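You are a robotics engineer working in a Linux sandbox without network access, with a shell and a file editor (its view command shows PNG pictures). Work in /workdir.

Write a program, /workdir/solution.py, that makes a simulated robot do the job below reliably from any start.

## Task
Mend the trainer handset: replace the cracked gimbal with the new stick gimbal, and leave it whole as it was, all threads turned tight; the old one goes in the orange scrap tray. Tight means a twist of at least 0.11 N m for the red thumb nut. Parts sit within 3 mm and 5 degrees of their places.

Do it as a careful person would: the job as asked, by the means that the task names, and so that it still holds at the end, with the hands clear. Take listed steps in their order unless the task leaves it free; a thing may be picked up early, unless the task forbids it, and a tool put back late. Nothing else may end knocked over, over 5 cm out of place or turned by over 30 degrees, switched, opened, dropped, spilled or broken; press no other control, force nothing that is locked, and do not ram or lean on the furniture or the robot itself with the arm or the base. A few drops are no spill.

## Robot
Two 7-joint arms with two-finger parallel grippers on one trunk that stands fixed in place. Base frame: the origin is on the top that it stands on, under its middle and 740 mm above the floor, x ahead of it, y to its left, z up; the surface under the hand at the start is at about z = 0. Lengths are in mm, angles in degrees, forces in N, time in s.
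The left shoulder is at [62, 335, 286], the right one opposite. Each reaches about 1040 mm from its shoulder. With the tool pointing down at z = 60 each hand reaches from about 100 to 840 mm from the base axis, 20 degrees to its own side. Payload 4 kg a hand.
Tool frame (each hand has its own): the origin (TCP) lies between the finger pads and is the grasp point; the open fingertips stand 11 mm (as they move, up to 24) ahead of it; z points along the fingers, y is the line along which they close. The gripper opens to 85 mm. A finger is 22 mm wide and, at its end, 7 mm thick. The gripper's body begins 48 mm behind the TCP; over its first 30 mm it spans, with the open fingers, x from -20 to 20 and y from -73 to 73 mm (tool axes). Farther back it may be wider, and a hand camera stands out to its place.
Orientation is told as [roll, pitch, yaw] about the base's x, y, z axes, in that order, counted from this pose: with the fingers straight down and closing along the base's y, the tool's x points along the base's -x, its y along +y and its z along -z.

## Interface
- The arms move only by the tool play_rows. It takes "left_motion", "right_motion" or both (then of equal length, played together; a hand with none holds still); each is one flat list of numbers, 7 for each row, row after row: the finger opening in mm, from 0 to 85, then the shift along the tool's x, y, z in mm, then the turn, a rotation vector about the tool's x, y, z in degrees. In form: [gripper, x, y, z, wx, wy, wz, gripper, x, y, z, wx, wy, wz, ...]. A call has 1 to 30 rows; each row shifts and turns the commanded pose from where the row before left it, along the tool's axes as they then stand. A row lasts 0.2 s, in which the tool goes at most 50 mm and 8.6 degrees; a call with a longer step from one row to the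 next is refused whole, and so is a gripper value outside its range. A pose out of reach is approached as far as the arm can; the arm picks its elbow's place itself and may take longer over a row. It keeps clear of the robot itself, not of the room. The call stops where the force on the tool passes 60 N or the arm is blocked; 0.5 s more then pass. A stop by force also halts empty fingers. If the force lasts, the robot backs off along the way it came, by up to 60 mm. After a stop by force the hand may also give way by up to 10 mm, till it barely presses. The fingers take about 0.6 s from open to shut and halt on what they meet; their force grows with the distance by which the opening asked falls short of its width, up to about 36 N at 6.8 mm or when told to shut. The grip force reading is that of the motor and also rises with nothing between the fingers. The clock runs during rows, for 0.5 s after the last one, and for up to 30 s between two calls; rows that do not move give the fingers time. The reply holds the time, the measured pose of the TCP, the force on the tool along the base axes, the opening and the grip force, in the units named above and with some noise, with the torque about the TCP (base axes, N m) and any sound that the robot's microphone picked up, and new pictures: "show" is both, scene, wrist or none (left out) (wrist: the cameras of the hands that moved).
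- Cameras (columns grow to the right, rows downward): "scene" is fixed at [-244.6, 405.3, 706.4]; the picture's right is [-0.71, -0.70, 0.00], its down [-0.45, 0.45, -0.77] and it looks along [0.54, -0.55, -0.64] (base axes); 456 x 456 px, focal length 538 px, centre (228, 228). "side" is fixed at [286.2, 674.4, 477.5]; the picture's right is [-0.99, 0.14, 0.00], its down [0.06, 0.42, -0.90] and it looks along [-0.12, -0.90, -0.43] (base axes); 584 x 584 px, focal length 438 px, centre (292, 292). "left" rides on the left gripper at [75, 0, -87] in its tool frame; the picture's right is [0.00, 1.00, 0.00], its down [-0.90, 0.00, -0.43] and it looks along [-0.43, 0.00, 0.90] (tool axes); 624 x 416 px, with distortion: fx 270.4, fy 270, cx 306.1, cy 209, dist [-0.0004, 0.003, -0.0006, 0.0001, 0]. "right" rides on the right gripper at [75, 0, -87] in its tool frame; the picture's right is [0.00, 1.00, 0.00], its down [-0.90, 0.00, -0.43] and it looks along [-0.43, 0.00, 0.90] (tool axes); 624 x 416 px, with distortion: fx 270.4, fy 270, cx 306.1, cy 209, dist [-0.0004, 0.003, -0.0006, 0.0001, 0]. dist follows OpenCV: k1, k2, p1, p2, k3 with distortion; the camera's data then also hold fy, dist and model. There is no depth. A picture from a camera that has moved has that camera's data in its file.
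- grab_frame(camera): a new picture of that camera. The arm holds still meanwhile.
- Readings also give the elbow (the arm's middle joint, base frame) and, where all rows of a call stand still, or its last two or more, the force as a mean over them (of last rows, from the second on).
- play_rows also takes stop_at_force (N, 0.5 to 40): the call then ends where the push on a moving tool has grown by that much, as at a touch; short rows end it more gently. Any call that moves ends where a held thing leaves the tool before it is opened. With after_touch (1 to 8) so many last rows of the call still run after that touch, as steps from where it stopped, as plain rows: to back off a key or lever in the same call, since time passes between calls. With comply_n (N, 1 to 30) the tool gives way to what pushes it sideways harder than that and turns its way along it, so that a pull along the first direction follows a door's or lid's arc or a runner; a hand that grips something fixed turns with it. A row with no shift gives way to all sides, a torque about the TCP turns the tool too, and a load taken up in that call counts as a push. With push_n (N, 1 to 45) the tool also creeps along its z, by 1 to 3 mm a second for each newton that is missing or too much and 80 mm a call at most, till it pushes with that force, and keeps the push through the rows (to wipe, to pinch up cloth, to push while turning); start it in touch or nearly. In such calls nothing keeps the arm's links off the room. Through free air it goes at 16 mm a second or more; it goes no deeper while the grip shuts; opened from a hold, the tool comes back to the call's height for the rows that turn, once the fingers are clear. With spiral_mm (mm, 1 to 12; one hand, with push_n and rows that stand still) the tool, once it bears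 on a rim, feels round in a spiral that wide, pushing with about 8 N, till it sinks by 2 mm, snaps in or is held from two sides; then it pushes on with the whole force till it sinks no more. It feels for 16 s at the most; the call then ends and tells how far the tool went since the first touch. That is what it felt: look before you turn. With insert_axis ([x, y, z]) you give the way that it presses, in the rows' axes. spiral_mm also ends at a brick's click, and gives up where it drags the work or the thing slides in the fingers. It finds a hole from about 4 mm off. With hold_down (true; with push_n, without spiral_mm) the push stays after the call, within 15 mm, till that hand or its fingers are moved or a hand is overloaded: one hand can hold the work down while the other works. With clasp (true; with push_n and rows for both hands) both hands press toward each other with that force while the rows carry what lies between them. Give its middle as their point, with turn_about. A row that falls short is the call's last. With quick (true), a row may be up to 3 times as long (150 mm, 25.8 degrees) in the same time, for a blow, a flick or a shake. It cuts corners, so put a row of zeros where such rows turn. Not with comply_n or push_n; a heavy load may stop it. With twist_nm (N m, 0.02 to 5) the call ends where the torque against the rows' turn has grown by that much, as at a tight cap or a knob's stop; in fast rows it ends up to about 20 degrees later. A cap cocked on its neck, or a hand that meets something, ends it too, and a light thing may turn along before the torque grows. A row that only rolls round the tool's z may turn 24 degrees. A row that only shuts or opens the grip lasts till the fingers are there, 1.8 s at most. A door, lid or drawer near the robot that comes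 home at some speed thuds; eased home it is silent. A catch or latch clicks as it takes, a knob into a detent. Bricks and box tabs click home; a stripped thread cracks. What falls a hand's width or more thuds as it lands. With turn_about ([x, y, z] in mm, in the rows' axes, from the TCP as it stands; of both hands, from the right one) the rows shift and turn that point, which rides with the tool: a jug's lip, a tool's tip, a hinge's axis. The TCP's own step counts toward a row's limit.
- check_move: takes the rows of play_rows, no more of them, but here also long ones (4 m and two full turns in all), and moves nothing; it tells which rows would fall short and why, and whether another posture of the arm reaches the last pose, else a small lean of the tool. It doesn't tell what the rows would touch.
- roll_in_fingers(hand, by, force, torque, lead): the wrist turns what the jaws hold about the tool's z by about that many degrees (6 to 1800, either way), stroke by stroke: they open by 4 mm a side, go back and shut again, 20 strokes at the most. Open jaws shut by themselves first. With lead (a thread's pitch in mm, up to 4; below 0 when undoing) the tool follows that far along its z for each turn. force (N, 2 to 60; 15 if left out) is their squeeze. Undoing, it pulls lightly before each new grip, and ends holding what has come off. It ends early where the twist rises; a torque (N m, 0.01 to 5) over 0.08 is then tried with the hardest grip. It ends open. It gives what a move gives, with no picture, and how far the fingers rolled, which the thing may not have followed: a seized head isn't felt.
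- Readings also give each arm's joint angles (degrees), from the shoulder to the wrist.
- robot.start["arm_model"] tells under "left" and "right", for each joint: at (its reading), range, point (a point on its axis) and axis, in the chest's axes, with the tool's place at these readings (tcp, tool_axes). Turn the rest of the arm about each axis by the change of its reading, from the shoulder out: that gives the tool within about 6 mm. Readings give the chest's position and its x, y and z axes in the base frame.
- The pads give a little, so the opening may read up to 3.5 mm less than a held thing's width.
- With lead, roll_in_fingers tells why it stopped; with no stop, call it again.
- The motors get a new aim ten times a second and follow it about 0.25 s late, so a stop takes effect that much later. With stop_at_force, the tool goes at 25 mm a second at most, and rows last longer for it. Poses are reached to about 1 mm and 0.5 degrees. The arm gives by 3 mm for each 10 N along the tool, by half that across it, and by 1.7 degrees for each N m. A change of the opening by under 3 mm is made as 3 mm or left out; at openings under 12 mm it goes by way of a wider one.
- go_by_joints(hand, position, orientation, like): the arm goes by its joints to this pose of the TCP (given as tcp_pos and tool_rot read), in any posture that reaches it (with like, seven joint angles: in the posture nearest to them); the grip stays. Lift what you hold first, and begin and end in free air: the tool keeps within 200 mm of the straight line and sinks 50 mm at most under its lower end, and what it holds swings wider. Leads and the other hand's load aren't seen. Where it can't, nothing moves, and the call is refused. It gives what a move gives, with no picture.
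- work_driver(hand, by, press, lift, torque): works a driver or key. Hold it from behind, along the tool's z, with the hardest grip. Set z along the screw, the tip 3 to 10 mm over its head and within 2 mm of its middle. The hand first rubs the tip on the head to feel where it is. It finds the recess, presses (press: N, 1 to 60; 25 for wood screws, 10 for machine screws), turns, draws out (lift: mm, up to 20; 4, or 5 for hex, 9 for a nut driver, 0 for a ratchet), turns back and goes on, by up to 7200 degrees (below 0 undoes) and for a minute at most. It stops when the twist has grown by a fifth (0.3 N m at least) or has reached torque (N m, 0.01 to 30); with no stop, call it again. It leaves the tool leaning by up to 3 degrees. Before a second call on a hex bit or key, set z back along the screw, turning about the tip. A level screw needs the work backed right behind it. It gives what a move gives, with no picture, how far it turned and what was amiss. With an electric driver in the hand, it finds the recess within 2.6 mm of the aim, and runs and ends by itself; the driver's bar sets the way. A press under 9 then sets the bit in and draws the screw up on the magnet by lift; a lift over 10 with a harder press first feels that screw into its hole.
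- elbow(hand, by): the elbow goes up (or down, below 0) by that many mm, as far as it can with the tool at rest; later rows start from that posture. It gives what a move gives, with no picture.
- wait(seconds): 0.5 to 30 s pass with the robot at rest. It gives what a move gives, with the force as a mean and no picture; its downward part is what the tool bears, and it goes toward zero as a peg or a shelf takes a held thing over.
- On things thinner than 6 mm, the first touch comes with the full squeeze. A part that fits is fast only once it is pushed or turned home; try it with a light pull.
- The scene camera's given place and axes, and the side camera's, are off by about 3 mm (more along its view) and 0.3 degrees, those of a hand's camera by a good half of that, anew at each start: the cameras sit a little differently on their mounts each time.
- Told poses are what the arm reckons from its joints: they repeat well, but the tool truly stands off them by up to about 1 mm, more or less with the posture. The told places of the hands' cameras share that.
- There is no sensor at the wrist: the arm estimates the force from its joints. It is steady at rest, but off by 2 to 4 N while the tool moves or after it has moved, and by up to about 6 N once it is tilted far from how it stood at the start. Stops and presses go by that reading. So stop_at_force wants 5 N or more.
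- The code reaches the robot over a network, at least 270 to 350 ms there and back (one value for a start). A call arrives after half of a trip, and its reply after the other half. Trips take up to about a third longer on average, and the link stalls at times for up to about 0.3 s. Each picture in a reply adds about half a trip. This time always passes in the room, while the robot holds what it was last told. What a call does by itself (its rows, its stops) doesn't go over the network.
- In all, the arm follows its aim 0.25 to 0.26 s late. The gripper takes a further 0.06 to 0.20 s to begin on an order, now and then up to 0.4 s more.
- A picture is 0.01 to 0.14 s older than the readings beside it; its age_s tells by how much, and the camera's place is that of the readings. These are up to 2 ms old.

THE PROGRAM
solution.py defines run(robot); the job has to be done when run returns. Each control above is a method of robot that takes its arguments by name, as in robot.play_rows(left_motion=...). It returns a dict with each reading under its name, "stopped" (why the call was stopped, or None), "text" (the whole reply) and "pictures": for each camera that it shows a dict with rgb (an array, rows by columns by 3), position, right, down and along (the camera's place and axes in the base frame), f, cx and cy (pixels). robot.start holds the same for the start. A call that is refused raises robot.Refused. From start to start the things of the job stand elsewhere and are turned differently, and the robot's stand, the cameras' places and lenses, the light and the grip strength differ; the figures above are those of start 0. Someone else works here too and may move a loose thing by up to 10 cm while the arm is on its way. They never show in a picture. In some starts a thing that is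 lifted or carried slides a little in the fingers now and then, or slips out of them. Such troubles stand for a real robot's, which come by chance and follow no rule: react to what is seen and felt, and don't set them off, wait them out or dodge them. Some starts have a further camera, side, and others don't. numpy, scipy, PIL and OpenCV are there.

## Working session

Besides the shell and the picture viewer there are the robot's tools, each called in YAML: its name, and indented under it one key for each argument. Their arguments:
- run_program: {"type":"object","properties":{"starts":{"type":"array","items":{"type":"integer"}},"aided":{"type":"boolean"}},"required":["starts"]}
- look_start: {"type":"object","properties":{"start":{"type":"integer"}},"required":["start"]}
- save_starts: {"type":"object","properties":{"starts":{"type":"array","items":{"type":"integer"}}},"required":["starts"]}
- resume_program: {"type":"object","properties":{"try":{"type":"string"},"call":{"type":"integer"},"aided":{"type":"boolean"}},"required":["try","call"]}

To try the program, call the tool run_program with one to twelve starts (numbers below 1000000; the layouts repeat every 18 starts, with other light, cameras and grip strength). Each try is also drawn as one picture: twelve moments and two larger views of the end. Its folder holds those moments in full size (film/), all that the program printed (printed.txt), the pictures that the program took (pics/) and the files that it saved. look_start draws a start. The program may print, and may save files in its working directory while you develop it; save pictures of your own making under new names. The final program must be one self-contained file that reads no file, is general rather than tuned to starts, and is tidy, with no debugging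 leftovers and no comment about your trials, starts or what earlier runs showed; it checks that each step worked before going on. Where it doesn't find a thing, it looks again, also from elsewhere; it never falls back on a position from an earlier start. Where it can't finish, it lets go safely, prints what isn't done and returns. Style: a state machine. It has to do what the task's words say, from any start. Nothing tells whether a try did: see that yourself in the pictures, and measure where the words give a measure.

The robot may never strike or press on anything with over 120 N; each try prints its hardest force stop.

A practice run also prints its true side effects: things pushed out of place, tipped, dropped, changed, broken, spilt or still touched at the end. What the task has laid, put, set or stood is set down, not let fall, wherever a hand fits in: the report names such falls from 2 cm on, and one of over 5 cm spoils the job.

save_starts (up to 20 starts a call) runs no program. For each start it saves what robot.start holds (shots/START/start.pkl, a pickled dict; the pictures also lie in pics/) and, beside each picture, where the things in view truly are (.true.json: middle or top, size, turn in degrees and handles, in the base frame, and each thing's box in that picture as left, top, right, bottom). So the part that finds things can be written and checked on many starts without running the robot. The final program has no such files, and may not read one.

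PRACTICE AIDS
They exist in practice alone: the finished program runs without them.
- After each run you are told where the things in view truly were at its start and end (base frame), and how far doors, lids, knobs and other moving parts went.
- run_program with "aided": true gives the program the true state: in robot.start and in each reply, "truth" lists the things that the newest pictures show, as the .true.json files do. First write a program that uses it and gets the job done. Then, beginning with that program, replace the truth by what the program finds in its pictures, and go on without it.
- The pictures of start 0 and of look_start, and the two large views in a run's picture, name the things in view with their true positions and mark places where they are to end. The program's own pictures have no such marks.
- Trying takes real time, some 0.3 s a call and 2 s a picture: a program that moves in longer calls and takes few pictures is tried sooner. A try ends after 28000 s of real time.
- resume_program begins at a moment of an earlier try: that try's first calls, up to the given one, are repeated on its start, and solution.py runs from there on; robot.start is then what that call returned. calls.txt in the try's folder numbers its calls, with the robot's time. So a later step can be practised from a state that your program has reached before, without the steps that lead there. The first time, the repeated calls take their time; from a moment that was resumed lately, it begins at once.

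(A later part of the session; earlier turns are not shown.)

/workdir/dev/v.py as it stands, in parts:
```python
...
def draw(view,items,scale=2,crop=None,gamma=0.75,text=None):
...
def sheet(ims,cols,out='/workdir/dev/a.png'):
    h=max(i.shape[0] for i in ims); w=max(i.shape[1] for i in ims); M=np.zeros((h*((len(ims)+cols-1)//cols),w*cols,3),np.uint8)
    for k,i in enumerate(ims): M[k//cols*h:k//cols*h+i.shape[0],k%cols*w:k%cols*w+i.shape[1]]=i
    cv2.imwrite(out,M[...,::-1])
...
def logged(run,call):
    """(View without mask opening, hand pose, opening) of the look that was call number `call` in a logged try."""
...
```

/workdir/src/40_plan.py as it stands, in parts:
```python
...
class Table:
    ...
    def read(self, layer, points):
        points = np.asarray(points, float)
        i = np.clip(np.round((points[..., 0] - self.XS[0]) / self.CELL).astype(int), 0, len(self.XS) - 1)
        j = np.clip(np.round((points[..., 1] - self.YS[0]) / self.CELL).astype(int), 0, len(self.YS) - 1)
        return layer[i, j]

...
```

```bash
cd /workdir && cat src/60_job.py; cat dev/shim.py
```

```text
# ---------------------------------------------------------------- the job

class State(enum.Enum):
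    SURVEY = "find the handset, the new gimbal and the scrap tray"
    MAKE_ROOM = "bring the handset within easy reach"
    INSPECT = "find the cracked gimbal"
    UNDO_NUTS = "take the thumb nuts off"
    LIFT_PLATE = "take the faceplate off"
    SCRAP_OLD = "put the cracked gimbal in the scrap tray"
    FIT_NEW = "fit the new gimbal"
    FIT_PLATE = "put the faceplate back"
    DO_UP_NUTS = "put the thumb nuts back and tighten them"
    PUT_BACK = "leave the handset where it was"
    CHECK = "check the work"
    DONE = "done"


TRIES = 7            # for each state
EASY = 70.0          # workload under which the handset stays where it is
STOP_TWIST = 0.14    # N m at which a stroke is broken off for a look
THREAD_ENDS = 150.0  # degrees at either end of a thread, where a nut is turned by small steps
SMALL_STEP = 11.0


class Job(Worker):
    """The state machine: each state does one step, checks it and names the next."""

    def __init__(self, robot):
        self.handset, self.plate, self.tray = make_handset(), make_plate(), make_tray()
        self.old, self.good, self.new = (make_gimbal(f"{kind} gimbal") for kind in ("cracked", "sound", "new"))
        self.nuts = [make_nut(), make_nut()]
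        super().__init__(robot, [self.handset, self.plate, self.tray, self.old, self.good, self.new, *self.nuts])
        self.studs = [stud(-1), stud(1)]
        self.turns = dict.fromkeys(self.nuts, 0.0)    # degrees by which each is undone
        self.tight = set()
        self.main = None            # the arm that works on the handset
        self.cracked_side = None
        self.origin = None          # where the handset was found

    def run(self):
        state, setbacks, shaken = State.SURVEY, collections.Counter(), False
        while state is not State.DONE and setbacks[state] < TRIES:
            try:
                if shaken:
                    self.recover()
                shaken = False
                state = getattr(self, state.name.lower())()
            except Setback as setback:
                print(f"{state.name}: {setback}")
                setbacks[state] += 1
                shaken = True
        if state is State.DONE:
            print("The handset is mended.")
        else:
            self.give_up(state)

    def give_up(self, state):
        try:
            self.let_go()
        except Setback as setback:
            print(f"While letting go: {setback}")
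        steps = list(State)
        print("Not done:", "; ".join(step.value for step in steps[steps.index(state):-1]))

    # states

    def survey(self):
        if not self.planner.table:
            self.look_round()
        for part in (self.handset, self.tray, self.new):
            if not part.place and not self.spot(part, self.overviews):
                self.seek(part)
        self.planner.map_table(self.overviews)
        self.origin = self.handset.pose
        self.plate.put(self.handset.pose, self.handset)
        for part, place in zip((*self.nuts, self.old, self.good), (*self.studs, pocket(1), pocket(-1))):
            part.put(self.handset.pose @ place, self.handset)
        return State.MAKE_ROOM

    def make_room(self):
        if min(map(self.workload, self.arms)) > EASY:
            goal = self.easier_place()
            if goal:
                self.move_handset(goal)
        views = self.more_overviews(self.handset.pose.p)
        while True:
            costs = {arm: self.workload(arm) + self.errands(arm) for arm in self.arms}
            self.main = min(costs, key=costs.get)
            if costs[self.main] < np.inf:
                return State.INSPECT
            if not next(views, None):
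                raise Setback("neither arm has the room to work on the handset")

    def inspect(self):
        views = self.calibrate_camera(self.main)
        marks = {side: np.median([damage(view, self.handset.pose @ pocket(side)) for view in views]) for side in (-1, 1)}
        self.cracked_side = max(marks, key=marks.get)
        if marks[self.cracked_side] < 1.5 * marks[-self.cracked_side] + 0.02:
            raise Setback("it is not clear which gimbal is cracked")
        self.old.place, self.good.place = pocket(self.cracked_side), pocket(-self.cracked_side)
        return State.UNDO_NUTS

    def undo_nuts(self):
        for nut in self.nuts:
            if nut.seat:
                plan = self.plate_plan(self.main)
                self.unscrew(nut)
                self.park(self.handset.pose.p, [(*plan.goal.p[:2], self.plate.radius)] if plan else [])
        return State.LIFT_PLATE

    def lift_plate(self):
        if self.plate.seat:
            plan = self.plate_plan(self.main)
            if not plan:
                raise Setback("there is no room for the faceplate")
            self.pick_up(self.plate, plan)
            self.handset.shape = open_body()
            self.set_down(plan.goal)
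        return State.SCRAP_OLD

    def scrap_old(self):
        old, tray = self.old, self.tray

        def holds(seated=True):
            return [old.hold(0), old.hold(180)] if seated and old.seat else old.holds(LEANS)

        def goals(arm, hold):
            return [(0, tray.pose @ Pose.level(0, 0, TRAY_FLOOR, yaw)) for yaw in range(0, 360, 45)]

        if old.seat is not tray:
            plan = self.fetch(old, holds, goals, self.arms, self.main)
            self.handset.shape = open_body(self.cracked_side)
            place = tray.pose.inverse() @ plan.goal
            self.bring_over(tray, place, 32)
            if self.lower(tray.pose @ place) > 10:
                raise Setback("the cracked gimbal does not go down into the tray")
            self.release(tray.pose @ place, tray)
            self.check_seated(old, plan.arm.look(), 12)
        return State.FIT_NEW

    def fit_new(self):
        new, handset = self.new, self.handset

        def goals(arm, hold):
            return [(0, handset.pose @ pocket(self.cracked_side, yaw - hold.yaw)) for yaw in (0, 180)]

        if not new.seat:
            plan = self.fetch(new, lambda *_: new.holds(), goals, [self.main], self.main)
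            place = handset.pose.inverse() @ plan.goal
            self.insert(handset, place, POCKET_DEPTH)
            self.release(handset.pose @ place, handset)
            handset.shape = open_body()
        self.check_seated(new, self.main.look(), 2)
        return State.FIT_PLATE

    def fit_plate(self):
        plate, handset = self.plate, self.handset
        if not plate.seat:
            self.fetch(plate, lambda *_: plate.holds(), lambda *_: [(0, handset.pose)], [self.main], self.main)
            self.insert(handset, Pose.level(0, 0, 0, 0), STUD_TOP - PLATE_UNDERSIDE)
            self.release(handset.pose, handset)
            handset.shape = CLOSED_BODY
        self.check_seated(plate, self.main.look(), 2)
        return State.DO_UP_NUTS

    def do_up_nuts(self):
        for nut, place in zip(self.nuts, self.studs):
            if not nut.seat:
                self.start_nut(nut, place)
            if nut not in self.tight:
                self.tighten(nut)
                self.tight.add(nut)
        return State.PUT_BACK

    def put_back(self):
        goal = self.handset.strayed @ self.origin
        if flat(goal.p - self.handset.pose.p) > 30 or abs(wrap(goal.yaw - self.handset.pose.yaw)) > 20:
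            self.move_handset(goal)
        return State.CHECK

    def check(self):
        arm = self.main
        self.travel(arm, arm.facing(self.handset.pose.at([0, 0, HOVER])))
        view = arm.look()
        for part in (self.plate, *self.nuts):
            self.check_seated(part, view, 2.5)
        for arm in self.arms:
            self.stow(arm)
        return State.DONE

    # where to work

    def workload(self, arm):
        """The strain of doing all the work on the handset, where it is, with one arm."""
        planner, pose = self.planner, self.handset.pose
        lifted = pose.shifted((self.good.pose.p[2] + self.good.top + HEADROOM - PLATE_UNDERSIDE) * UP)
        cost = min(max(planner.visit(arm, pose @ hold), planner.strain(arm, lifted @ hold, load=(self.plate, hold)))
                   for hold in self.plate.holds())
        for side in (-1, 1):
            cost += min(planner.visit(arm, pose @ pocket(side) @ self.old.hold(yaw)) for yaw in (0, 180))
            point = (pose @ stud(side) @ self.nuts[0].hold(0)).p
            stroke = cost < np.inf and planner.stroke(arm, point)
            if not stroke:
                return np.inf
            cost += planner.visit(arm, arm.facing(point, stroke.middle)) + 35 * (140 / stroke.half - 1)
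        return cost

    def errands(self, arm):
        """The strain for an arm of putting the faceplate aside, and of going to the new gimbal and to the tray."""
        plan = self.plate_plan(arm)
        return (0.5 * plan.cost if plan else np.inf) + sum(
            min(25, *(self.planner.visit(arm, part.pose @ hold) for hold in self.new.holds()))
            for part in (self.new, self.tray))

    def easier_place(self):
        """A pose near the handset's own where the work on it is easier."""
        handset, found = self.handset, self.handset.pose
        least, best = min(map(self.workload, self.arms)) - 25, None
        for distance in (20, 40, 60, 85, 110, 140):
            for shift, turn in itertools.product(circle(0, 0, distance, 12)[0], (0, -25, 25)):
                pose = found.shifted([*shift, 0]).turned(turn)
                if self.planner.fits_in(handset, pose):
                    handset.put(pose)
                    cost = min(map(self.workload, self.arms)) + 0.4 * distance + 0.5 * abs(turn)
                    least, best = min((least, best), (cost, pose), key=lambda option: option[0])
            if least < EASY:
                break
        handset.put(found)
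        return best

    def move_handset(self, goal):
        handset = self.handset
        plan = self.planner.plan(handset, handset.pose, handset.holds(LEANS), lambda *_: [(0, goal)], self.arms)
        if not plan:
            raise Setback("no arm can move the handset")
        self.pick_up(handset, plan)
        self.set_down(goal)

    def plate_plan(self, arm):
        planner, plate = self.planner, self.plate
        goals = planner.resting(plate, plate.pose, planner.free_spots(plate, plate.pose.p, arm))
        return planner.plan(plate, plate.pose, plate.holds(), goals, [arm])

    # measuring

    def calibrate_camera(self, arm):
        """Look at the handset from all round, and learn from that how the hand's camera sits."""
        centre, views = self.handset.pose.p[:2], []
        stroke = self.planner.stroke(arm, [*centre, HOVER - 25]) or Stroke(0, 0)
        for share, height in ((-1, 25), (-0.35, -25), (0.35, 25), (1, -25)):
            self.travel(arm, arm.facing([*centre, HOVER + height], stroke.middle + share * stroke.half))
            views.append(arm.look())
            self.confirm(self.handset, views[-1])
        arm.mount, pose = calibrate(views, self.handset.shape, self.handset.pose)
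        self.handset.put(pose)
        return views

    def check_seated(self, part, view, within):
        """See that a part sits level in its place on another."""
        self.confirm(part, view)
        shape = DIAL if part is self.new else part.shape
        found = fit([view], shape, part.pose, IN_SPACE if part is self.plate else (1, 1, 5, 0, 0, 10))
        if found.score < 0.6 or np.abs(found.pose.at(part.hull) - part.pose.at(part.hull))[:, 2].max() > within:
            raise Setback(f"the {part.name} does not sit in its place")

    # the thumb nuts

    def nut_stroke(self, nut, pose):
        stroke = self.planner.stroke(self.main, (pose @ nut.hold(0)).p)
        if not stroke:
            raise Setback("there is no room to turn a thumb nut")
        return stroke

    def at_nut(self, nut, twist):
        return self.main.facing((nut.pose @ nut.hold(0)).p, twist)

    def regrip(self, nut, twist):
        """Take a new grip, at this twist, on a nut that is on its stud."""
        arm = self.main
        if np.linalg.norm(self.at_nut(nut, 0).p - arm.pose.p) > 8:
            self.approach(arm, nut, nut.pose.inverse() @ self.at_nut(nut, self.nut_stroke(nut, nut.pose).middle))
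        else:
            arm.set_grip(nut.grasp.opening)
            self.confirm(nut, arm.look())
        there = self.at_nut(nut, arm.twist(arm.aim))
        if flat(there.p - arm.aim.p) > 2.5 or abs(there.p[2] - arm.aim.p[2]) > 1 or arm.aim.tilt > 0.5:
            arm.creep(there)
        if abs(twist - arm.twist(arm.aim)) > 1:
            arm.roll(twist - arm.twist(arm.aim))
        self.grip(arm, nut)

    def count_turn(self, nut, angle):
        self.turns[nut] += angle
        nut.place = nut.place.at_height(PLATE_TOP + np.clip(self.turns[nut], 0, THREAD) * PITCH / 360)

    def turned_along(self, nut, angle):
        """Look how far the handset went along as a nut was turned by this angle."""
        view, before = self.main.look(), self.handset.pose
        for turn in np.arange(0, min(abs(angle), 40) + 12, 4) * np.sign(angle):
            found = fit([view], CLOSED_BODY, nut.pose.turned(turn) @ nut.place.inverse())
            if found.score > SURE:
                self.handset.put(found.pose)
                return wrap(found.pose.yaw - before.yaw) * np.sign(angle)
        raise Setback("the handset is not where it was")

    def drive(self, nut, until):
        """Turn a nut, stroke by stroke, until it is undone by so many degrees.

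        Ends early, and tells so, where the nut binds: then the whole handset turns along.
        """
        arm, way = self.main, np.sign(until - self.turns[nut])
        middle, half = self.nut_stroke(nut, nut.pose)
        room = 0
        while way * (until - self.turns[nut]) > 1:
            if room < SMALL_STEP / 2:
                self.regrip(nut, middle - way * half)
                room = 2 * half
            to_end = THREAD - self.turns[nut] if way > 0 else self.turns[nut]
            angle = way * min(room, max(to_end - THREAD_ENDS, SMALL_STEP))
            climb = way * np.clip(to_end, 0, abs(angle)) * PITCH / 360
            turned, stopped = arm.roll(angle, climb, **({"twist_nm": STOP_TWIST} if abs(angle) > 20 else {}))
            self.count_turn(nut, turned)
            room -= max(abs(turned), 3)
            if not self.feels(arm, nut):
                room = 0
            elif (stopped or to_end < THREAD_ENDS + SMALL_STEP) and self.turned_along(nut, angle) > 3:
                return True
        return False

    def unscrew(self, nut):
        """Turn a nut off its thread, and end with it in the fingers."""
        arm = self.main
        for _ in range(6):
            bound = self.drive(nut, max(THREAD + THREAD_ENDS, self.turns[nut]) + 90)
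            if bound and self.turns[nut] < THREAD / 2:
                self.count_turn(nut, arm.roll(25, push_n=20)[0])
                continue
            gripped, hold = arm.aim, nut.hold(arm.aim.yaw - nut.pose.yaw)
            arm.glide(gripped.shifted(7 * UP), step=2.0)
            plate = fit([arm.look()], CLOSED_BODY, self.handset.pose, IN_SPACE)
            if self.feels(arm, nut) and plate.score > SURE and plate.pose.at(nut.place.p * [1, 1, 0])[2] < 2.5:
                self.take(arm, nut, hold)
                return
            arm.set_grip(0 if self.feels(arm, nut) else nut.grasp.opening)
            arm.glide(gripped, step=2.0)
        raise Setback("a thumb nut does not come off")

    def start_nut(self, nut, place):
        """Set a nut on its stud and catch the thread."""
        arm, handset = self.main, self.handset
        place = place.at_height(THREAD_TOP)
        stroke = self.nut_stroke(nut, handset.pose @ place)
        hand = arm.facing((handset.pose @ place @ nut.hold(0)).p, stroke.middle)
        plan = self.fetch(nut, lambda *_: nut.holds(), lambda _, hold: [(0, hand @ hold.inverse())], [arm], arm)
        place = handset.pose.inverse() @ plan.goal
        self.insert(handset, place, STUD_TOP - THREAD_TOP)
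        self.load, self.turns[nut] = None, THREAD
        nut.put(handset.pose @ place, handset)
        self.count_turn(nut, arm.roll(-min(stroke.half, 40), push_n=4)[0])

    def tighten(self, nut):
        """Run a nut down until the handset turns along on the table, which takes about twice the twist asked."""
        arm = self.main
        if not self.drive(nut, min(self.turns[nut], 0) - THREAD / 2) or self.turns[nut] > THREAD / 3:
            raise Setback("a thumb nut does not come down")
        if self.turned_along(nut, arm.roll(-5, step=2.5)[0]) < 2:
            raise Setback("a thumb nut is not tight yet")
        arm.set_grip(nut.grasp.opening)
        nut.place = nut.place.at_height(PLATE_TOP)
        arm.creep(arm.aim.shifted(STANDOFF * UP))
        self.check_seated(nut, arm.look(), 2)


def run(robot):
    Job(robot).run()

# ======== dev shim
import time as _time, traceback as _tb, pickle as _pk, zlib as _zl
np.set_printoptions(suppress=True, precision=1, linewidth=250)
_L = open('log.txt', 'w'); _S = dict(t=0.0, n=0, depth=0, pic=0, quiet=0, truth=None)
def _fmt(v):
    if isinstance(v, Pose): return '<%.1f %.1f %.1f y%.1f%s>' % (*v.p, v.yaw, ' t%.1f' % v.tilt if v.tilt > .5 else '')
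    if isinstance(v, Part): return v.name
    if isinstance(v, Arm): return v.hand
    if isinstance(v, (float, np.floating)): return '%.2f' % v
    if isinstance(v, (tuple, list)): return '(' + ','.join(_fmt(x) for x in v[:6]) + ')'
    if isinstance(v, (View, Shape)) or callable(v): return '.'
    return str(v)[:90]
def _log(*a):
    _L.write('%6.1f c%d %s%s\n' % (_S['t'], _S['n'], ' ' * _S['depth'], ' '.join(x if isinstance(x, str) else _fmt(x) for x in a))); _L.flush()
def _trace(cls, name, pre=True, quiet=False):
    f = getattr(cls, name)
    def g(self, *a, **k):
        if _S['quiet']: return f(self, *a, **k)
        if pre: _log(name, *a)
        _S['depth'] += 1; _S['quiet'] += quiet
        try: r = f(self, *a, **k)
        except Setback as e: _log('!!', str(e)); raise
        finally: _S['depth'] -= 1; _S['quiet'] -= quiet
        if r is not None and not isinstance(r, (View, State)): _log(name, '->', r)
        return r
    setattr(cls, name, g)
for _n in 'travel spot seek approach pick_up carry lower release set_down park bring_over insert fetch recover let_go look_past_load check_seated unscrew start_nut drive regrip tighten turned_along move_handset'.split():
    if hasattr(Job, _n): _trace(Job if _n in Job.__dict__ else Worker, _n, quiet=_n == 'spot')
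_trace(Job, 'easier_place', quiet=True); _trace(Planner, 'plan', pre=False, quiet=True)
def _state(name):
    f = getattr(Job, name)
    def g(self):
        _log('=====', name.upper(), 'real %.0f' % (_time.time() - _S['t0']))
        keep = self.overviews; self.overviews = []
        for a in self.arms: a.robot = None; a.readings.pop('pictures', None)
        open('state_%04d_%s.pkl' % (_S['n'], name), 'wb').write(_zl.compress(_pk.dumps(_plain(self))))
        for a in self.arms: a.robot = _S['robot']
        self.overviews = keep
        return f(self)
    setattr(Job, name, g)
def _plain(j):
    P = lambda p: None if p is None else (p.p.tolist(), p.R.tolist())
    ps = j.planner.parts; t = j.planner.table
    return dict(parts=[(P(p.place), ps.index(p.seat) if p.seat else None) for p in ps], main=j.arms.index(j.main) if j.main else None,
                arms=[(a.mount if a.mount is None else a.mount.tolist(), a.stowed, P(a.home), a.stow_joints.tolist(), a.grip) for a in j.arms], side=j.cracked_side, origin=P(j.origin),
                tight=[ps.index(n) for n in j.tight], table=t and (np.packbits(t.room > 0).tobytes(), np.packbits(t.indoors > 0).tobytes()))
for _s in list(State)[:-1]: _state(_s.name.lower())
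_fit = fit
def fit(views, shape, guess, *a, **k):
    r = _fit(views, shape, guess, *a, **k)
    if not _S['quiet']:
        d = guess.inverse() @ r.pose
        _log('fit', {id(PLATE): 'PLATE', id(CLOSED_BODY): 'CLOSED', id(NUT): 'NUT', id(GIMBAL): 'GIMBAL', id(TRAY): 'TRAY', id(DIAL): 'DIAL'}.get(id(shape), 'BODY'), r.pose, 'd', str(d.p), str(turn_of(d.R)), 'score %.2f seen %.2f' % (r.score, r.seen))
    return r
_cal = calibrate
def calibrate(*a):
    r = _cal(*a); _log('calibrate', str(np.round(r[0], 2).tolist()), r[1]); return r
_dam = damage
def damage(*a):
    r = _dam(*a); _log('damage %.3f' % r); return r
class _Proxy:
    def __init__(s, r): s._r = r; s.start = r.start; s.Refused = r.Refused; s.last = {}
    def __getattr__(s, name):
        def call(**k):
            r = getattr(s._r, name)(**k); _S['n'] += 1; _S['t'] = r.get('t', _S['t'])
            h = k.get('hand') or k.get('camera') or ('left' if 'left_motion' in k else 'right')
            if name == 'grab_frame':
                _log('look', h)
                for i, t in enumerate(x for x in r.get('truth') or () if 'centre' in x and x['name'] != 'leaflet'):
                    line = '%s %s y%s t%s' % (t['name'], t['centre'], t['yaw'], t['tilt'])
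                    if line not in s.last: _log('   TRUE', line)
                    s.last[line] = 1
            else:
                o = {a: b for a, b in k.items() if a in ('stop_at_force', 'twist_nm', 'push_n', 'spiral_mm')}
                _log('.', name[:4], h[0], str(len(k.get(h + '_motion', ())) // 7), str(list(o.values()) or ''), str(r[h + '_tcp_pos']), str(r[h + '_tool_rot']), 'F', str(r[h + '_force']), 'M', str(r[h + '_torque'][2]),
                     'w', str(r[h + '_grip_width']), 'j3 %.0f j7 %.0f' % (r[h + '_joint angles'][2], r[h + '_joint angles'][6]), 'STOP ' + r['stopped'][:150] if r['stopped'] else '', str(r.get('sound') or r.get('sounds') or ''))
            return r
        return call
def run(robot):
    _S['t0'] = _time.time(); _S['robot'] = _Proxy(robot)
    try: Job(_S['robot']).run()
    except Exception: print(_tb.format_exc()[-900:]); _log(_tb.format_exc())
    print('sim %.0f real %.0f calls %d' % (_S['t'], _time.time() - _S['t0'], _S['n']))
```

```bash
cd /workdir && cat dev/v.py dev/ed.py dev/ev.sh dev/lg.py dev/build.py; ls runs | tail -40; ls dev
```

```text
import glob, pickle, sys, json, time, os
exec(''.join(open(f).read() for f in sorted(glob.glob('/workdir/src/*.py'))))
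np.set_printoptions(suppress=True,precision=2,linewidth=200)
def load(run,i):
    f=glob.glob(f'/workdir/runs/{run}{"" if "start" in run else "*"}/snap_{i:03d}_*')[0]; return pickle.load(open(f,'rb'))
def view_of(s,mount=np.zeros(6),h='left'): return View(s['pic'],s['state'][h+'_grip_width'],mount)
def pic_of(png):
    p=json.load(open(png[:-4]+'.json')); p['rgb']=cv2.imread(png)[...,::-1]; return p
def draw(view,items,scale=2,crop=None,gamma=0.75,text=None):
    im=(255*(view.image[...,:3]/255)**gamma); im[view.clear==0]=im[view.clear==0]*0.7+np.array([60,0,60])
    im=cv2.resize(im.clip(0,255).astype(np.uint8),None,fx=scale,fy=scale,interpolation=cv2.INTER_CUBIC)
    for shape,pose in items:
        m=match_edges(view,shape,pose,2)
        if not len(m.points): continue
        px=view.project(pose.at(m.points)); e=np.abs(np.sum((px-m.pixels)*m.normals,1))
        for p,f,d in zip(px,m.found,e):
            cv2.circle(im,tuple(np.round(((p+.5)*scale-.5)*16).astype(int)),20,(0,255,0) if f and d<1 else (255,255,0) if f else (255,0,255),-1,cv2.LINE_AA,4)
    if crop is not None:
        l,t,r,b=[int(c*scale) for c in crop]; im=np.ascontiguousarray(im[max(t,0):b,max(l,0):r])
    if text: cv2.putText(im,text,(3,14),0,.5,(255,255,0),1,cv2.LINE_AA)
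    return im
def sheet(ims,cols,out='/workdir/dev/a.png'):
    h=max(i.shape[0] for i in ims); w=max(i.shape[1] for i in ims); M=np.zeros((h*((len(ims)+cols-1)//cols),w*cols,3),np.uint8)
    for k,i in enumerate(ims): M[k//cols*h:k//cols*h+i.shape[0],k%cols*w:k%cols*w+i.shape[1]]=i
    cv2.imwrite(out,M[...,::-1])
TRUE={0:[(257,-80,-40),(85,73,155),(335,-306,-79),(543,10,-91)],1:[(193,-27,-91),(342,103,-85),(221,-295,-128),(594,-93,-97)],2:[(275,296,136),(25,217,-86),(43,521,-73),None],
3:[(191,167,-110),(148,345,12),(187,-194,-69),(531,208,-97)],4:[(186,36,-106),(262,230,-16),(190,-170,-60),(497,-7,-94)],5:[(276,11,-68),(120,96,-51),(317,-227,-93),(551,115,-86)],
6:[(228,-463,14),(235,-71,-62),(481,-368,-73),(479,-73,-50)],7:[(200,-5,-38),(258,288,158),(295,-251,-52),(553,75,-96)],8:[(278,87,-120),(247,243,105),(250,-173,-62),(578,70,-91)],
9:[(315,127,-97),(135,-22,-58),(220,-147,-94),(543,191,-91)],10:[(272,-52,-129),(177,120,65),(252,-329,-81),(548,-85,-86)],11:[(213,-148,-82),(236,53,85),(342,-347,-113),(549,60,-107)],
12:[(276,148,-102),(166,389,142),(151,-130,-83),(549,-20,-103)],13:[(302,56,-73),(382,284,-69),(186,-176,-72),(606,62,-94)],14:[(191,-34,-112),(129,195,-117),(374,-312,-96),(480,11,-86)],
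15:[(198,-33,-68),(439,9,-71),(409,-120,-74),(594,58,-90)],16:[(237,4,23),(85,154,54),(255,336,39),None],17:[(192,-67,-35),(253,187,141),(297,-273,-127),(498,121,-93)]}
def survey_views(n):
    d=glob.glob(f'/workdir/runs/01[23]_start{n}')[0]; out=[]
    for f in sorted(glob.glob(d+'/pics/*.png')):
        if '000_' in f and ('left' in f or 'right' in f) or ('scene' in f and '000_' not in f): continue
        v=View(pic_of(f),85); v.name=f.split('/')[-1][:-4]; out.append(v)
    return out
LAY=[0,1,2,3,22,5,6,7,8,9,10,11,12,13,14,15,16,17]
def logged(run,call):
    """(View without mask opening, hand pose, opening) of the look that was call number `call` in a logged try."""
    import re
    d=glob.glob(f'/workdir/runs/{run}')[0]; looks=[]; last={}; mount={}
    for line in open(d+'/log.txt'):
        m=re.match(r'\s*[\d.]+ c(\d+) +\. \w+ (\w) \d+ .*?(\[[^\]]*,[^\]]*\]) (\[[^\]]*,[^\]]*\]) F .* w ([\d.-]+)',line)
        if m: last[m[2]]=(Pose(eval(m[3]),Rotation.from_euler('xyz',eval(m[4]),degrees=True).as_matrix()),float(m[5]))
        m=re.search(r'calibrate (\[.*?\])',line)
        if m: mount[looks[-1][1]]=np.array(eval(m[1]))
        m=re.match(r'\s*[\d.]+ c(\d+) +look (\w+)\s*$',line)
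        if m: looks.append((int(m[1]),m[2],*last.get(m[2][0],(None,85))))
    files=[f for f in sorted(glob.glob(d+'/pics/*.png'),key=lambda f:int(f.split('/')[-1].split('_')[0])) if '/000_' not in f]
    k=[l[0] for l in looks].index(call); _,h,pose,w=looks[k]
    return View(pic_of(files[k]),w,mount.get(h)),pose,w
def fits_in_log(run,kind,minscore=0.3):
    import re
    out=[]; seen=set()
    for line in open(glob.glob(f'/workdir/runs/{run}')[0]+'/log.txt'):
        m=re.match(r'\s*[\d.]+ c(\d+) +fit (\w+) <([\d.-]+) ([\d.-]+) ([\d.-]+) y([\d.-]+).*score ([\d.]+)',line)
        if m and m[2]==kind and float(m[7])>minscore and m[1] not in seen: seen.add(m[1]); out.append((int(m[1]),Pose.level(*map(float,m.groups()[2:6]))))
    return out
def fit_dims(items,build,x0,spread=ON_TABLE,reaches=(4,3,2,2)):
    """items: (view, pose). Alternates pose fits and shape parameter fits."""
    x=np.array(x0,float); poses=[p for _,p in items]
    for reach in reaches:
        sh=build(x); poses=[fit([v],sh,p,spread,(reach,2)).pose for (v,_),p in zip(items,poses)]
        ms=[match_edges(v,sh,p,reach) for (v,_),p in zip(items,poses)]
        idx=[[int(np.argmin(np.abs(sh.points-q).sum(1))) for q in m.points] for m in ms]
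        free=np.flatnonzero(spread); n=len(x)
        def err(y):
            s=build(y[:n]); out=[]
            for k,(m,i,p) in enumerate(zip(ms,idx,poses)):
                c=np.zeros(6); c[free]=y[n+k*len(free):n+(k+1)*len(free)]
                out.append(edge_errors(m._replace(points=s.points[i]),p.nudged(c)))
            return np.concatenate(out+[0.05*y[n:],0.05*(y[:n]-x0)])
        r=least_squares(err,np.r_[x,np.zeros(len(items)*len(free))],loss='soft_l1',f_scale=0.5,max_nfev=8); x=r.x[:n]
    sh=build(x); fs=[fit([v],sh,p,spread) for (v,_),p in zip(items,poses)]
    print('dims',x,'rms',np.sqrt(np.mean(np.minimum(r.fun**2,4))).round(2),'scores',np.round([f.score for f in fs],2))
    return x,fs
def sub(f,a,b):
    import glob
    f=glob.glob('/workdir/src/'+f+'*')[0] if '/' not in f else f
    s=open(f).read(); assert s.count(a)==1,(f,a[:60],s.count(a)); open(f,'w').write(s.replace(a,b))
def cut(f,a,b,new):
    import glob
    f=glob.glob('/workdir/src/'+f+'*')[0] if '/' not in f else f
    s=open(f).read(); i=s.index(a); j=s.index(b,i+1) if b else len(s); open(f,'w').write(s[:i]+new+s[j:])
for s in "$@"; do echo "== $s"; grep "=====\|!!" /workdir/runs/$s/log.txt | sed 's/  */ /g' | awk '{$1="";print}' | uniq | cut -c1-48 | sed 's/ real.*//; s/===== //' | awk -v p="" '{k=$2; if(k=="!!"||k!=p) printf "%s;",$0; if(k!="!!") p=k}'; echo; done
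import sys,re
# usage: lg.py run from to [drop-regex]
run,a,b=sys.argv[1],int(sys.argv[2]),int(sys.argv[3]); drop=sys.argv[4] if len(sys.argv)>4 else None
for l in open(f'/workdir/runs/{run}/log.txt'):
    m=re.match(r'\s*[\d.]+ c(\d+) ',l)
    if m and a<=int(m[1])<=b:
        l=re.sub(r' +',' ',l.strip()); l=l.split(' ',1)[1]
        if drop and re.search(drop,l): continue
        l=re.sub(r' j3 -?\d+ j7 -?\d+','',l).replace(', ',' ').replace('. play ','').replace('handset faceplate','plate').replace('red thumb ','').replace('.0 ',' ').replace('.0]',']').replace('score ','s').replace('seen ','v')
        print(l[:190])
import sys,glob
src=''.join(open(f).read() for f in sorted(glob.glob('/workdir/src/*.py')))
for f in sys.argv[1:]: src+='\n'+open(f).read()
open('/workdir/solution.py','w').write(src); compile(src,'solution.py','exec'); print(len(src.splitlines()),'lines')
012_start16
012_start2
012_start3
012_start6
013_start0
013_start1
013_start10
013_start11
013_start13
013_start14
013_start17
013_start22
013_start5
013_start7
013_start8
013_start9
014_start0
014_start13
014_start5
015_start5
016_start0
016_start1
016_start13
016_start2
016_start5
016_start7
017_start0
018_start0
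019_start0
020_start0
020_start11
020_start12
020_start14
020_start15
020_start16
020_start22
020_start3
020_start6
020_start7
020_start9
a.png
b.png
build.py
c.png
d.png
d3.py
d4.py
dims.py
dims2.py
dist.py
e1.py
e2.py
e3.py
e4.py
e5.py
e6.py
e7.py
e8.py
ed.py
ev.sh
lg.py
lib0.py
m0.png
m1.png
mont.py
rect.py
shim.py
sn.py
start0.py
summ.py
t_floor.py
t_plan.py
t_search.py
tables.py
v.py
x_ctl.py
x_survey.py
```

```bash
cd /workdir && bash dev/ev.sh 020_start9 020_start3 020_start12 020_start0 020_start7 020_start11 020_start14 020_start15 020_start16 020_start22 020_start6; python dev/lg.py 020_start9 295 330; ls runs/020_start9 runs/020_start9/pics | head -120
```

```text
== 020_start9
 c0 SURVEY; c9 MAKE_ROOM; c9 INSPECT; c18 UNDO_NUTS; c295 LIFT_PLATE; c306 !! the left hand was stopped: stopped in r; c327 !! the faceplate is nowhere to be seen; c346 !! the faceplate is nowhere to be seen; c365 !! the faceplate is nowhere to be seen; c384 !! the faceplate is nowhere to be seen; c403 !! the faceplate is nowhere to be seen; c422 !! the faceplate is nowhere to be seen;
== 020_start3
 c0 SURVEY; c10 MAKE_ROOM; c10 INSPECT; c19 UNDO_NUTS; c177 !! the thumb nut is no longer in the finge; c330 LIFT_PLATE; c346 SCRAP_OLD; c368 !! the cracked gimbal is not where it was; c382 !! the cracked gimbal is not where it was; c394 !! the cracked gimbal is not where it was; c405 !! the cracked gimbal is not where it was; c417 !! the cracked gimbal is not where it was; c428 !! the cracked gimbal is not where it was; c440 !! the cracked gimbal is not where it was;
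== 020_start12
 c0 SURVEY; c10 MAKE_ROOM; c10 INSPECT; c19 UNDO_NUTS; c291 !! the thumb nut is not where it was; c293 LIFT_PLATE; c309 SCRAP_OLD; c329 FIT_NEW; c366 FIT_PLATE; c369 !! the faceplate has moved; c381 !! the handset is not where it was; c405 !! the handset is not where it was; c426 !! the left hand was stopped: stopped in r; c445 !! the handset is not where it was; c448 !! the left hand was stopped: stopped in r; c465 !! the handset is not where it was;
== 020_start0
 c0 SURVEY; c10 MAKE_ROOM; c10 INSPECT; c19 UNDO_NUTS; c285 LIFT_PLATE; c301 SCRAP_OLD; c321 FIT_NEW; c365 FIT_PLATE; c385 DO_UP_NUTS; c605 PUT_BACK; c622 CHECK;
== 020_start7
 c0 SURVEY; c8 MAKE_ROOM; c24 INSPECT; c33 UNDO_NUTS; c328 LIFT_PLATE; c344 SCRAP_OLD; c356 !! the cracked gimbal has slid in the fing; c385 FIT_NEW; c405 FIT_PLATE; c425 DO_UP_NUTS; c538 !! a thumb nut is not tight yet; c555 !! a thumb nut is not tight yet; c678 !! a thumb nut is not tight yet; c698 PUT_BACK; c715 CHECK;
== 020_start11
 c0 SURVEY; c10 MAKE_ROOM; c10 INSPECT; c19 UNDO_NUTS; c301 LIFT_PLATE; c317 SCRAP_OLD; c348 !! the scrap tray is not where it was; c378 FIT_NEW; c399 FIT_PLATE; c419 DO_UP_NUTS; c431 !! the left hand was stopped: stopped in r; c675 PUT_BACK; c692 CHECK;
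== 020_start14
 c0 SURVEY; c10 MAKE_ROOM; c26 INSPECT; c36 UNDO_NUTS; c325 LIFT_PLATE; c341 SCRAP_OLD; c361 FIT_NEW; c367 !! the new gimbal has moved; c389 FIT_PLATE; c409 DO_UP_NUTS; c527 !! a thumb nut is not tight yet; c558 !! a thumb nut is not tight yet; c575 !! a thumb nut is not tight yet; c602 !! a thumb nut is not tight yet; c621 !! a thumb nut is not tight yet; c780 PUT_BACK; c797 CHECK;
== 020_start15
 c0 SURVEY; c8 MAKE_ROOM; c8 INSPECT; c17 UNDO_NUTS; c337 LIFT_PLATE; c353 SCRAP_OLD; c373 FIT_NEW; c393 FIT_PLATE; c413 DO_UP_NUTS; c529 !! a thumb nut is not tight yet; c546 !! a thumb nut is not tight yet; c573 !! a thumb nut is not tight yet; c602 !! a thumb nut is not tight yet; c631 !! a thumb nut is not tight yet; c777 PUT_BACK; c794 CHECK;
== 020_start16
 c0 SURVEY; c9 MAKE_ROOM; c9 INSPECT; c19 UNDO_NUTS; c321 LIFT_PLATE; c337 SCRAP_OLD; c352 !! the scrap tray is not where it was; c378 !! the scrap tray is not where it was; c410 !! the scrap tray is not where it was; c413 FIT_NEW; c451 FIT_PLATE; c471 DO_UP_NUTS; c689 PUT_BACK; c689 CHECK;
== 020_start22
 c0 SURVEY; c8 MAKE_ROOM; c24 INSPECT; c33 UNDO_NUTS; c325 LIFT_PLATE; c342 SCRAP_OLD; c362 FIT_NEW; c401 FIT_PLATE; c413 !! the handset is not where it was; c445 DO_UP_NUTS; c572 !! the left hand was stopped: stopped in r; c624 !! the handset is not where it was; c703 !! a thumb nut is not tight yet; c725 PUT_BACK; c742 CHECK;
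== 020_start6
 c0 SURVEY; c10 MAKE_ROOM; c26 INSPECT; c35 UNDO_NUTS; c377 LIFT_PLATE; c393 SCRAP_OLD; c413 FIT_NEW; c434 FIT_PLATE; c454 DO_UP_NUTS; c717 PUT_BACK; c734 CHECK; c736 !! the thumb nut does not sit in its place; c738 !! the thumb nut does not sit in its place; c740 !! the thumb nut does not sit in its place; c742 !! the thumb nut does not sit in its place; c744 !! the thumb nut does not sit in its place; c746 !! the thumb nut does not sit in its place; c748 !! the thumb nut does not sit in its place;
c295 look left
c295 TRUE nut [414 -155 7] y55 t0
c295 fit NUT <413.7 -154.9 0 y-116.4> d [ 0.5 -1.2 0. ] [0. 0. 0.] s0.85 v0.97
c295 ===== LIFT_PLATE real 858
c295 plan -> (45.30,left,<0 0 68.7 y-90.0>,<325 475 -38 y-29.6>)
c295 pick_up faceplate (45.30,left,<0 0 68.7 y-90.0>,<325 475 -38 y-29.6>)
c295 approach left faceplate <0 0 68.7 y-90.0>
c295 travel left <312.8 126.9 150 y173.0>
c296 . go_b l 0 [312.5 127.4 149.9] [-0.2 0.2 172.8] F [0.7 1.3 3.1] M -0.19 w 31.7
c297 l 1 [312.6 127.1 149.6] [-0.2 0.2 172.8] F [0.8 1.4 2.9] M -0.2 w 31.7
c298 look left
c298 fit CLOSED <313 127.3 0 y-97.0> d [-0.4 0.1 0. ] [0. 0. 0.] s0.96 v0.64
c299 l 12 [12] [313.1 127.2 90.9] [-0.2 0.1 172.8] F [0.4 0.5 1.3] M -0.18 w 31.7
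c300 look left
c300 fit CLOSED <313 127.2 0 y-97.0> d [0.1 0.1 0. ] [0. 0. 0.] s0.92 v0.49
c301 l 1 [12] [313.1 127.2 90.7] [-0.2 0.2 172.8] F [0.3 0.7 1.4] M -0.18 w 31.7
c302 l 5 [12] [312.6 127.2 68.7] [-0.2 0.2 172.8] F [0.1 -0.1 0.8] M 0.02 w 31.7
c303 l 1 [312.6 127.2 69] [-0.2 0.2 172.8] F [0 -0.2 0.7] M 0.01 w 12.1
c304 look left
c304 fit PLATE <312.7 127.2 0.2 y-97.1> d [ 0.3 -0.1 -0.1] [-0.3 -0. 0.1] s0.91 v0.72
c304 set_down <325 475 -38 y-29.6>
c304 carry <325 475 -38 y-29.6>
c305 l 8 [313 127 110.8] [-0.2 0.2 172.8] F [1.1 0.6 -0.2] M -0.19 w 12.1
c306 l 20 [320.2 330.3 110.4] [0.5 -0.1 -147.7] F [1.6 0.7 0.9] M -0.13 w 0 STOP stopped in row 11 (left hand): the held thing left the tool; the commanded pose is now the measured one
c306 !! the left hand was stopped: stopped in row 11 (left hand): the held thing left the tool; the commanded pose is now the measured one
c306 !! the left hand was stopped: stopped in row 11 (left hand): the held thing left the tool; the commanded pose is now the measured one
c306 recover
c307 l 1 [320.3 330 110.4] [0.4 0 -147.7] F [1.8 0.3 0.9] M -0.09 w 0.0
c308 l 1 [320.3 330 110.4] [0.4 0 -147.7] F [1.8 0.4 0.9] M -0.1 w 12.1
c309 l 2 [319.5 329.9 150.2] [0.5 0 -147.7] F [1 1.4 0] M -0.15 w 12.1
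c309 seek faceplate
c309 travel left <349.9 329.9 370 y180.0>
c310 . go_b l 0 [349.8 330.1 370.1] [0.1 -0.1 -179.8] F [0.9 0.9 1.8] M -0.12 w 12.1
c311 look left
c311 TRUE plate [317 293 32] y-64 t12
c311 spot faceplate (.)
c311 spot -> False
c311 travel left <441 109.9 370 y150.0>
c312 . go_b l 0 [441 111 370.3] [-0.1 0 150] F [1.7 0.9 0.6] M -0.18 w 12.1
c313 look left
c313 spot faceplate (.)
c313 spot -> False
c313 travel left <441 549.9 370 y-150.0>
c314 . go_b l 0 [441.2 549.9 369.5] [0 0.3 -150.1] F [1.1 0.1 1.5] M -0.15 w 12.1
c315 look left
c315 spot faceplate (.)
c315 spot -> False
c315 travel left <204.9 78.8 370 y120.0>
c316 . go_b l 0 [204.9 78.9 369.9] [0 0 120.1] F [1.9 1.5 1.1] M -0.14 w 12.1
c317 look left
c317 spot faceplate (.)
c317 spot -> False
c317 travel left <204.9 581 370 y-120.0>
c318 . go_b l 0 [204.8 580.7 369.9] [0.1 -0.2 -120] F [0.2 -1.2 1.7] M -0.11 w 12.1
c319 look left
c319 spot faceplate (.)
c319 spot -> False
c319 travel left <59.9 -110.1 370 y90.0>
c320 . go_b l 0 [59.8 -110.1 370.1] [0 0 90] F [0.8 0.2 0.7] M -0.09 w 12.1
c321 look left
c321 spot faceplate (.)
c321 spot -> False
c321 travel right <441 -110.1 370 y-150.0>
c322 . go_b l 0 [59.2 0.1 370.4] [0 0.2 90.1] F [0 1.2 0.7] M -0.14 w 12.1
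c323 . go_b l 0 [428.9 256.9 660.9] [0.2 32.9 169.3] F [1.7 0.2 1.1] M -0.32 w 12.1
c324 . go_b r 0 [441.1 -109.8 370.1] [0.1 0.1 -150.1] F [0.8 0.1 2.2] M -0.14 w 85.1
c325 look right
c325 spot faceplate (.)
c325 spot -> False
c325 travel right <349.9 -330.1 370 y180.0>
c326 . go_b r 0 [349.7 -330.5 369.3] [-0.2 0.1 -179.9] F [0.5 1.6 -0.1] M -0.13 w 85.1
c327 look right
c327 spot faceplate (.)
c327 spot -> False
c327 !! the faceplate is nowhere to be seen
c327 !! the faceplate is nowhere to be seen
c327 recover
c327 seek faceplate
c327 travel left <349.9 329.9 370 y180.0>
c328 . go_b r 0 [390.9 -150.5 660.7] [0 32.9 -151.9] F [-0.5 -0.4 1.5] M -0.23 w 85.1
c329 . go_b l 0 [350.1 330.3 369.8] [0 -0.1 -179.8] F [1.6 -0.3 1.3] M -0.21 w 12.1
c330 look left
c330 spot faceplate (.)
c330 spot -> False
c330 travel left <441 109.9 370 y150.0>
runs/020_start9:
calls.txt
film
film.png
log.txt
pics
printed.txt
solution.py
state_0000_survey.pkl
state_0009_inspect.pkl
state_0009_make_room.pkl
state_0018_undo_nuts.pkl
state_0295_lift_plate.pkl

runs/020_start9/pics:
000_left.json
000_left.png
000_right.json
000_right.png
000_scene.json
000_scene.png
000_side.json
000_side.png
004_left.json
004_left.png
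006_left.json
006_left.png
009_right.json
009_right.png
011_right.json
011_right.png
014_left.json
014_left.png
017_left.json
017_left.png
021_left.json
021_left.png
024_left.json
024_left.png
029_left.json
029_left.png
032_left.json
032_left.png
041_left.json
041_left.png
048_left.json
048_left.png
053_left.json
053_left.png
056_left.json
056_left.png
059_left.json
059_left.png
066_left.json
066_left.png
073_left.json
073_left.png
079_left.json
079_left.png
084_left.json
084_left.png
088_left.json
088_left.png
094_left.json
094_left.png
096_left.json
096_left.png
098_left.json
098_left.png
100_left.json
100_left.png
102_left.json
102_left.png
104_left.json
104_left.png
106_left.json
106_left.png
109_left.json
109_left.png
111_left.json
111_left.png
113_left.json
113_left.png
115_left.json
115_left.png
117_left.json
117_left.png
119_left.json
119_left.png
121_left.json
121_left.png
123_left.json
123_left.png
126_left.json
126_left.png
128_left.json
128_left.png
130_left.json
130_left.png
132_left.json
132_left.png
134_left.json
134_left.png
136_left.json
136_left.png
138_left.json
138_left.png
143_left.json
143_left.png
145_left.json
145_left.png
147_left.json
147_left.png
149_left.json
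149_left.png
151_left.json
151_left.png
153_left.json
153_left.png
155_left.json
```

```bash
cd /workdir && cat > dev/q.py <<'E'
exec(open('/workdir/dev/v.py').read())
ims=[]
for c in (311,313,317,298):
    v,p,w=logged('020_start9',c); ims.append(draw(v,[],1.3,gamma=0.8))
sheet(ims,2)
E
python dev/q.py; grep -h "left the tool\|no longer\|slid" runs/020_*/log.txt | cut -c1-170 | uniq; cat runs/020_start9/calls.txt | sed -n 300,308p | cut -c1-250
```

```text
 769.5 c431     . play l 9  [104.0, -162.0, 76.9] [-0.2, 0.2, 79.3] F [-0.6, -0.3, -2.3] M -0.09 w 0.0 j3 4 j7 19 STOP stopped in row 6 (left hand): the held thing left t
 769.5 c431     !! the left hand was stopped: stopped in row 6 (left hand): the held thing left the tool; the commanded pose is now the measured one
 769.5 c431    !! the left hand was stopped: stopped in row 6 (left hand): the held thing left the tool; the commanded pose is now the measured one
 769.5 c431   !! the left hand was stopped: stopped in row 6 (left hand): the held thing left the tool; the commanded pose is now the measured one
 769.5 c431  !! the left hand was stopped: stopped in row 6 (left hand): the held thing left the tool; the commanded pose is now the measured one
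 740.1 c426    . play l 15  [370.8, 340.7, 108.0] [-0.1, 0.0, -151.2] F [3.8, 1.5, -2.3] M -0.09 w 0.0 j3 -1 j7 -28 STOP stopped in row 4 (left hand): the held thing left
 740.1 c426    !! the left hand was stopped: stopped in row 4 (left hand): the held thing left the tool; the commanded pose is now the measured one
 740.1 c426   !! the left hand was stopped: stopped in row 4 (left hand): the held thing left the tool; the commanded pose is now the measured one
 740.1 c426  !! the left hand was stopped: stopped in row 4 (left hand): the held thing left the tool; the commanded pose is now the measured one
 779.8 c448     . play l 15  [382.7, 364.5, 62.3] [0.0, -0.1, -146.2] F [-0.2, -0.1, -0.2] M 0.01 w 0.0 j3 0 j7 -27 STOP stopped in row 15 (left hand): the held thing lef
 779.8 c448     !! the left hand was stopped: stopped in row 15 (left hand): the held thing left the tool; the commanded pose is now the measured one
 779.8 c448    !! the left hand was stopped: stopped in row 15 (left hand): the held thing left the tool; the commanded pose is now the measured one
 779.8 c448   !! the left hand was stopped: stopped in row 15 (left hand): the held thing left the tool; the commanded pose is now the measured one
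 779.8 c448  !! the left hand was stopped: stopped in row 15 (left hand): the held thing left the tool; the commanded pose is now the measured one
 973.7 c572     . play l 19  [72.9, -108.5, 41.2] [0.1, 0.1, 81.9] F [0.5, -0.6, -0.9] M -0.06 w 0.0 j3 5 j7 16 STOP stopped in row 7 (left hand): the held thing left the
 973.7 c572     !! the left hand was stopped: stopped in row 7 (left hand): the held thing left the tool; the commanded pose is now the measured one
 973.7 c572    !! the left hand was stopped: stopped in row 7 (left hand): the held thing left the tool; the commanded pose is now the measured one
 973.7 c572   !! the left hand was stopped: stopped in row 7 (left hand): the held thing left the tool; the commanded pose is now the measured one
 973.7 c572  !! the left hand was stopped: stopped in row 7 (left hand): the held thing left the tool; the commanded pose is now the measured one
 283.8 c177    . play r 13 [6] [24.5, 190.3, 38.1] [-0.1, 0.3, 12.8] F [0.8, -2.1, 1.8] M -0.05 w 0.0 j3 -34 j7 72 STOP stopped in row 5 (right hand): the held thing left
 283.8 c177    !! the thumb nut is no longer in the fingers
 283.8 c177   !! the thumb nut is no longer in the fingers
 283.8 c177  !! the thumb nut is no longer in the fingers
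 584.6 c356   !! the cracked gimbal has slid in the fingers
 584.6 c356  !! the cracked gimbal has slid in the fingers
 514.5 c306   . play l 20  [320.2, 330.3, 110.4] [0.5, -0.1, -147.7] F [1.6, 0.7, 0.9] M -0.13 w 0.0 j3 14 j7 -23 STOP stopped in row 11 (left hand): the held thing left 
 514.5 c306   !! the left hand was stopped: stopped in row 11 (left hand): the held thing left the tool; the commanded pose is now the measured one
 514.5 c306  !! the left hand was stopped: stopped in row 11 (left hand): the held thing left the tool; the commanded pose is now the measured one
300 504.3 s grab_frame
301 505.5 s play_rows
302 507.3 s play_rows
303 508.8 s play_rows
304 509.1 s grab_frame
305 511.7 s play_rows
306 514.5 s play_rows
307 515.5 s play_rows
308 516.8 s play_rows
```

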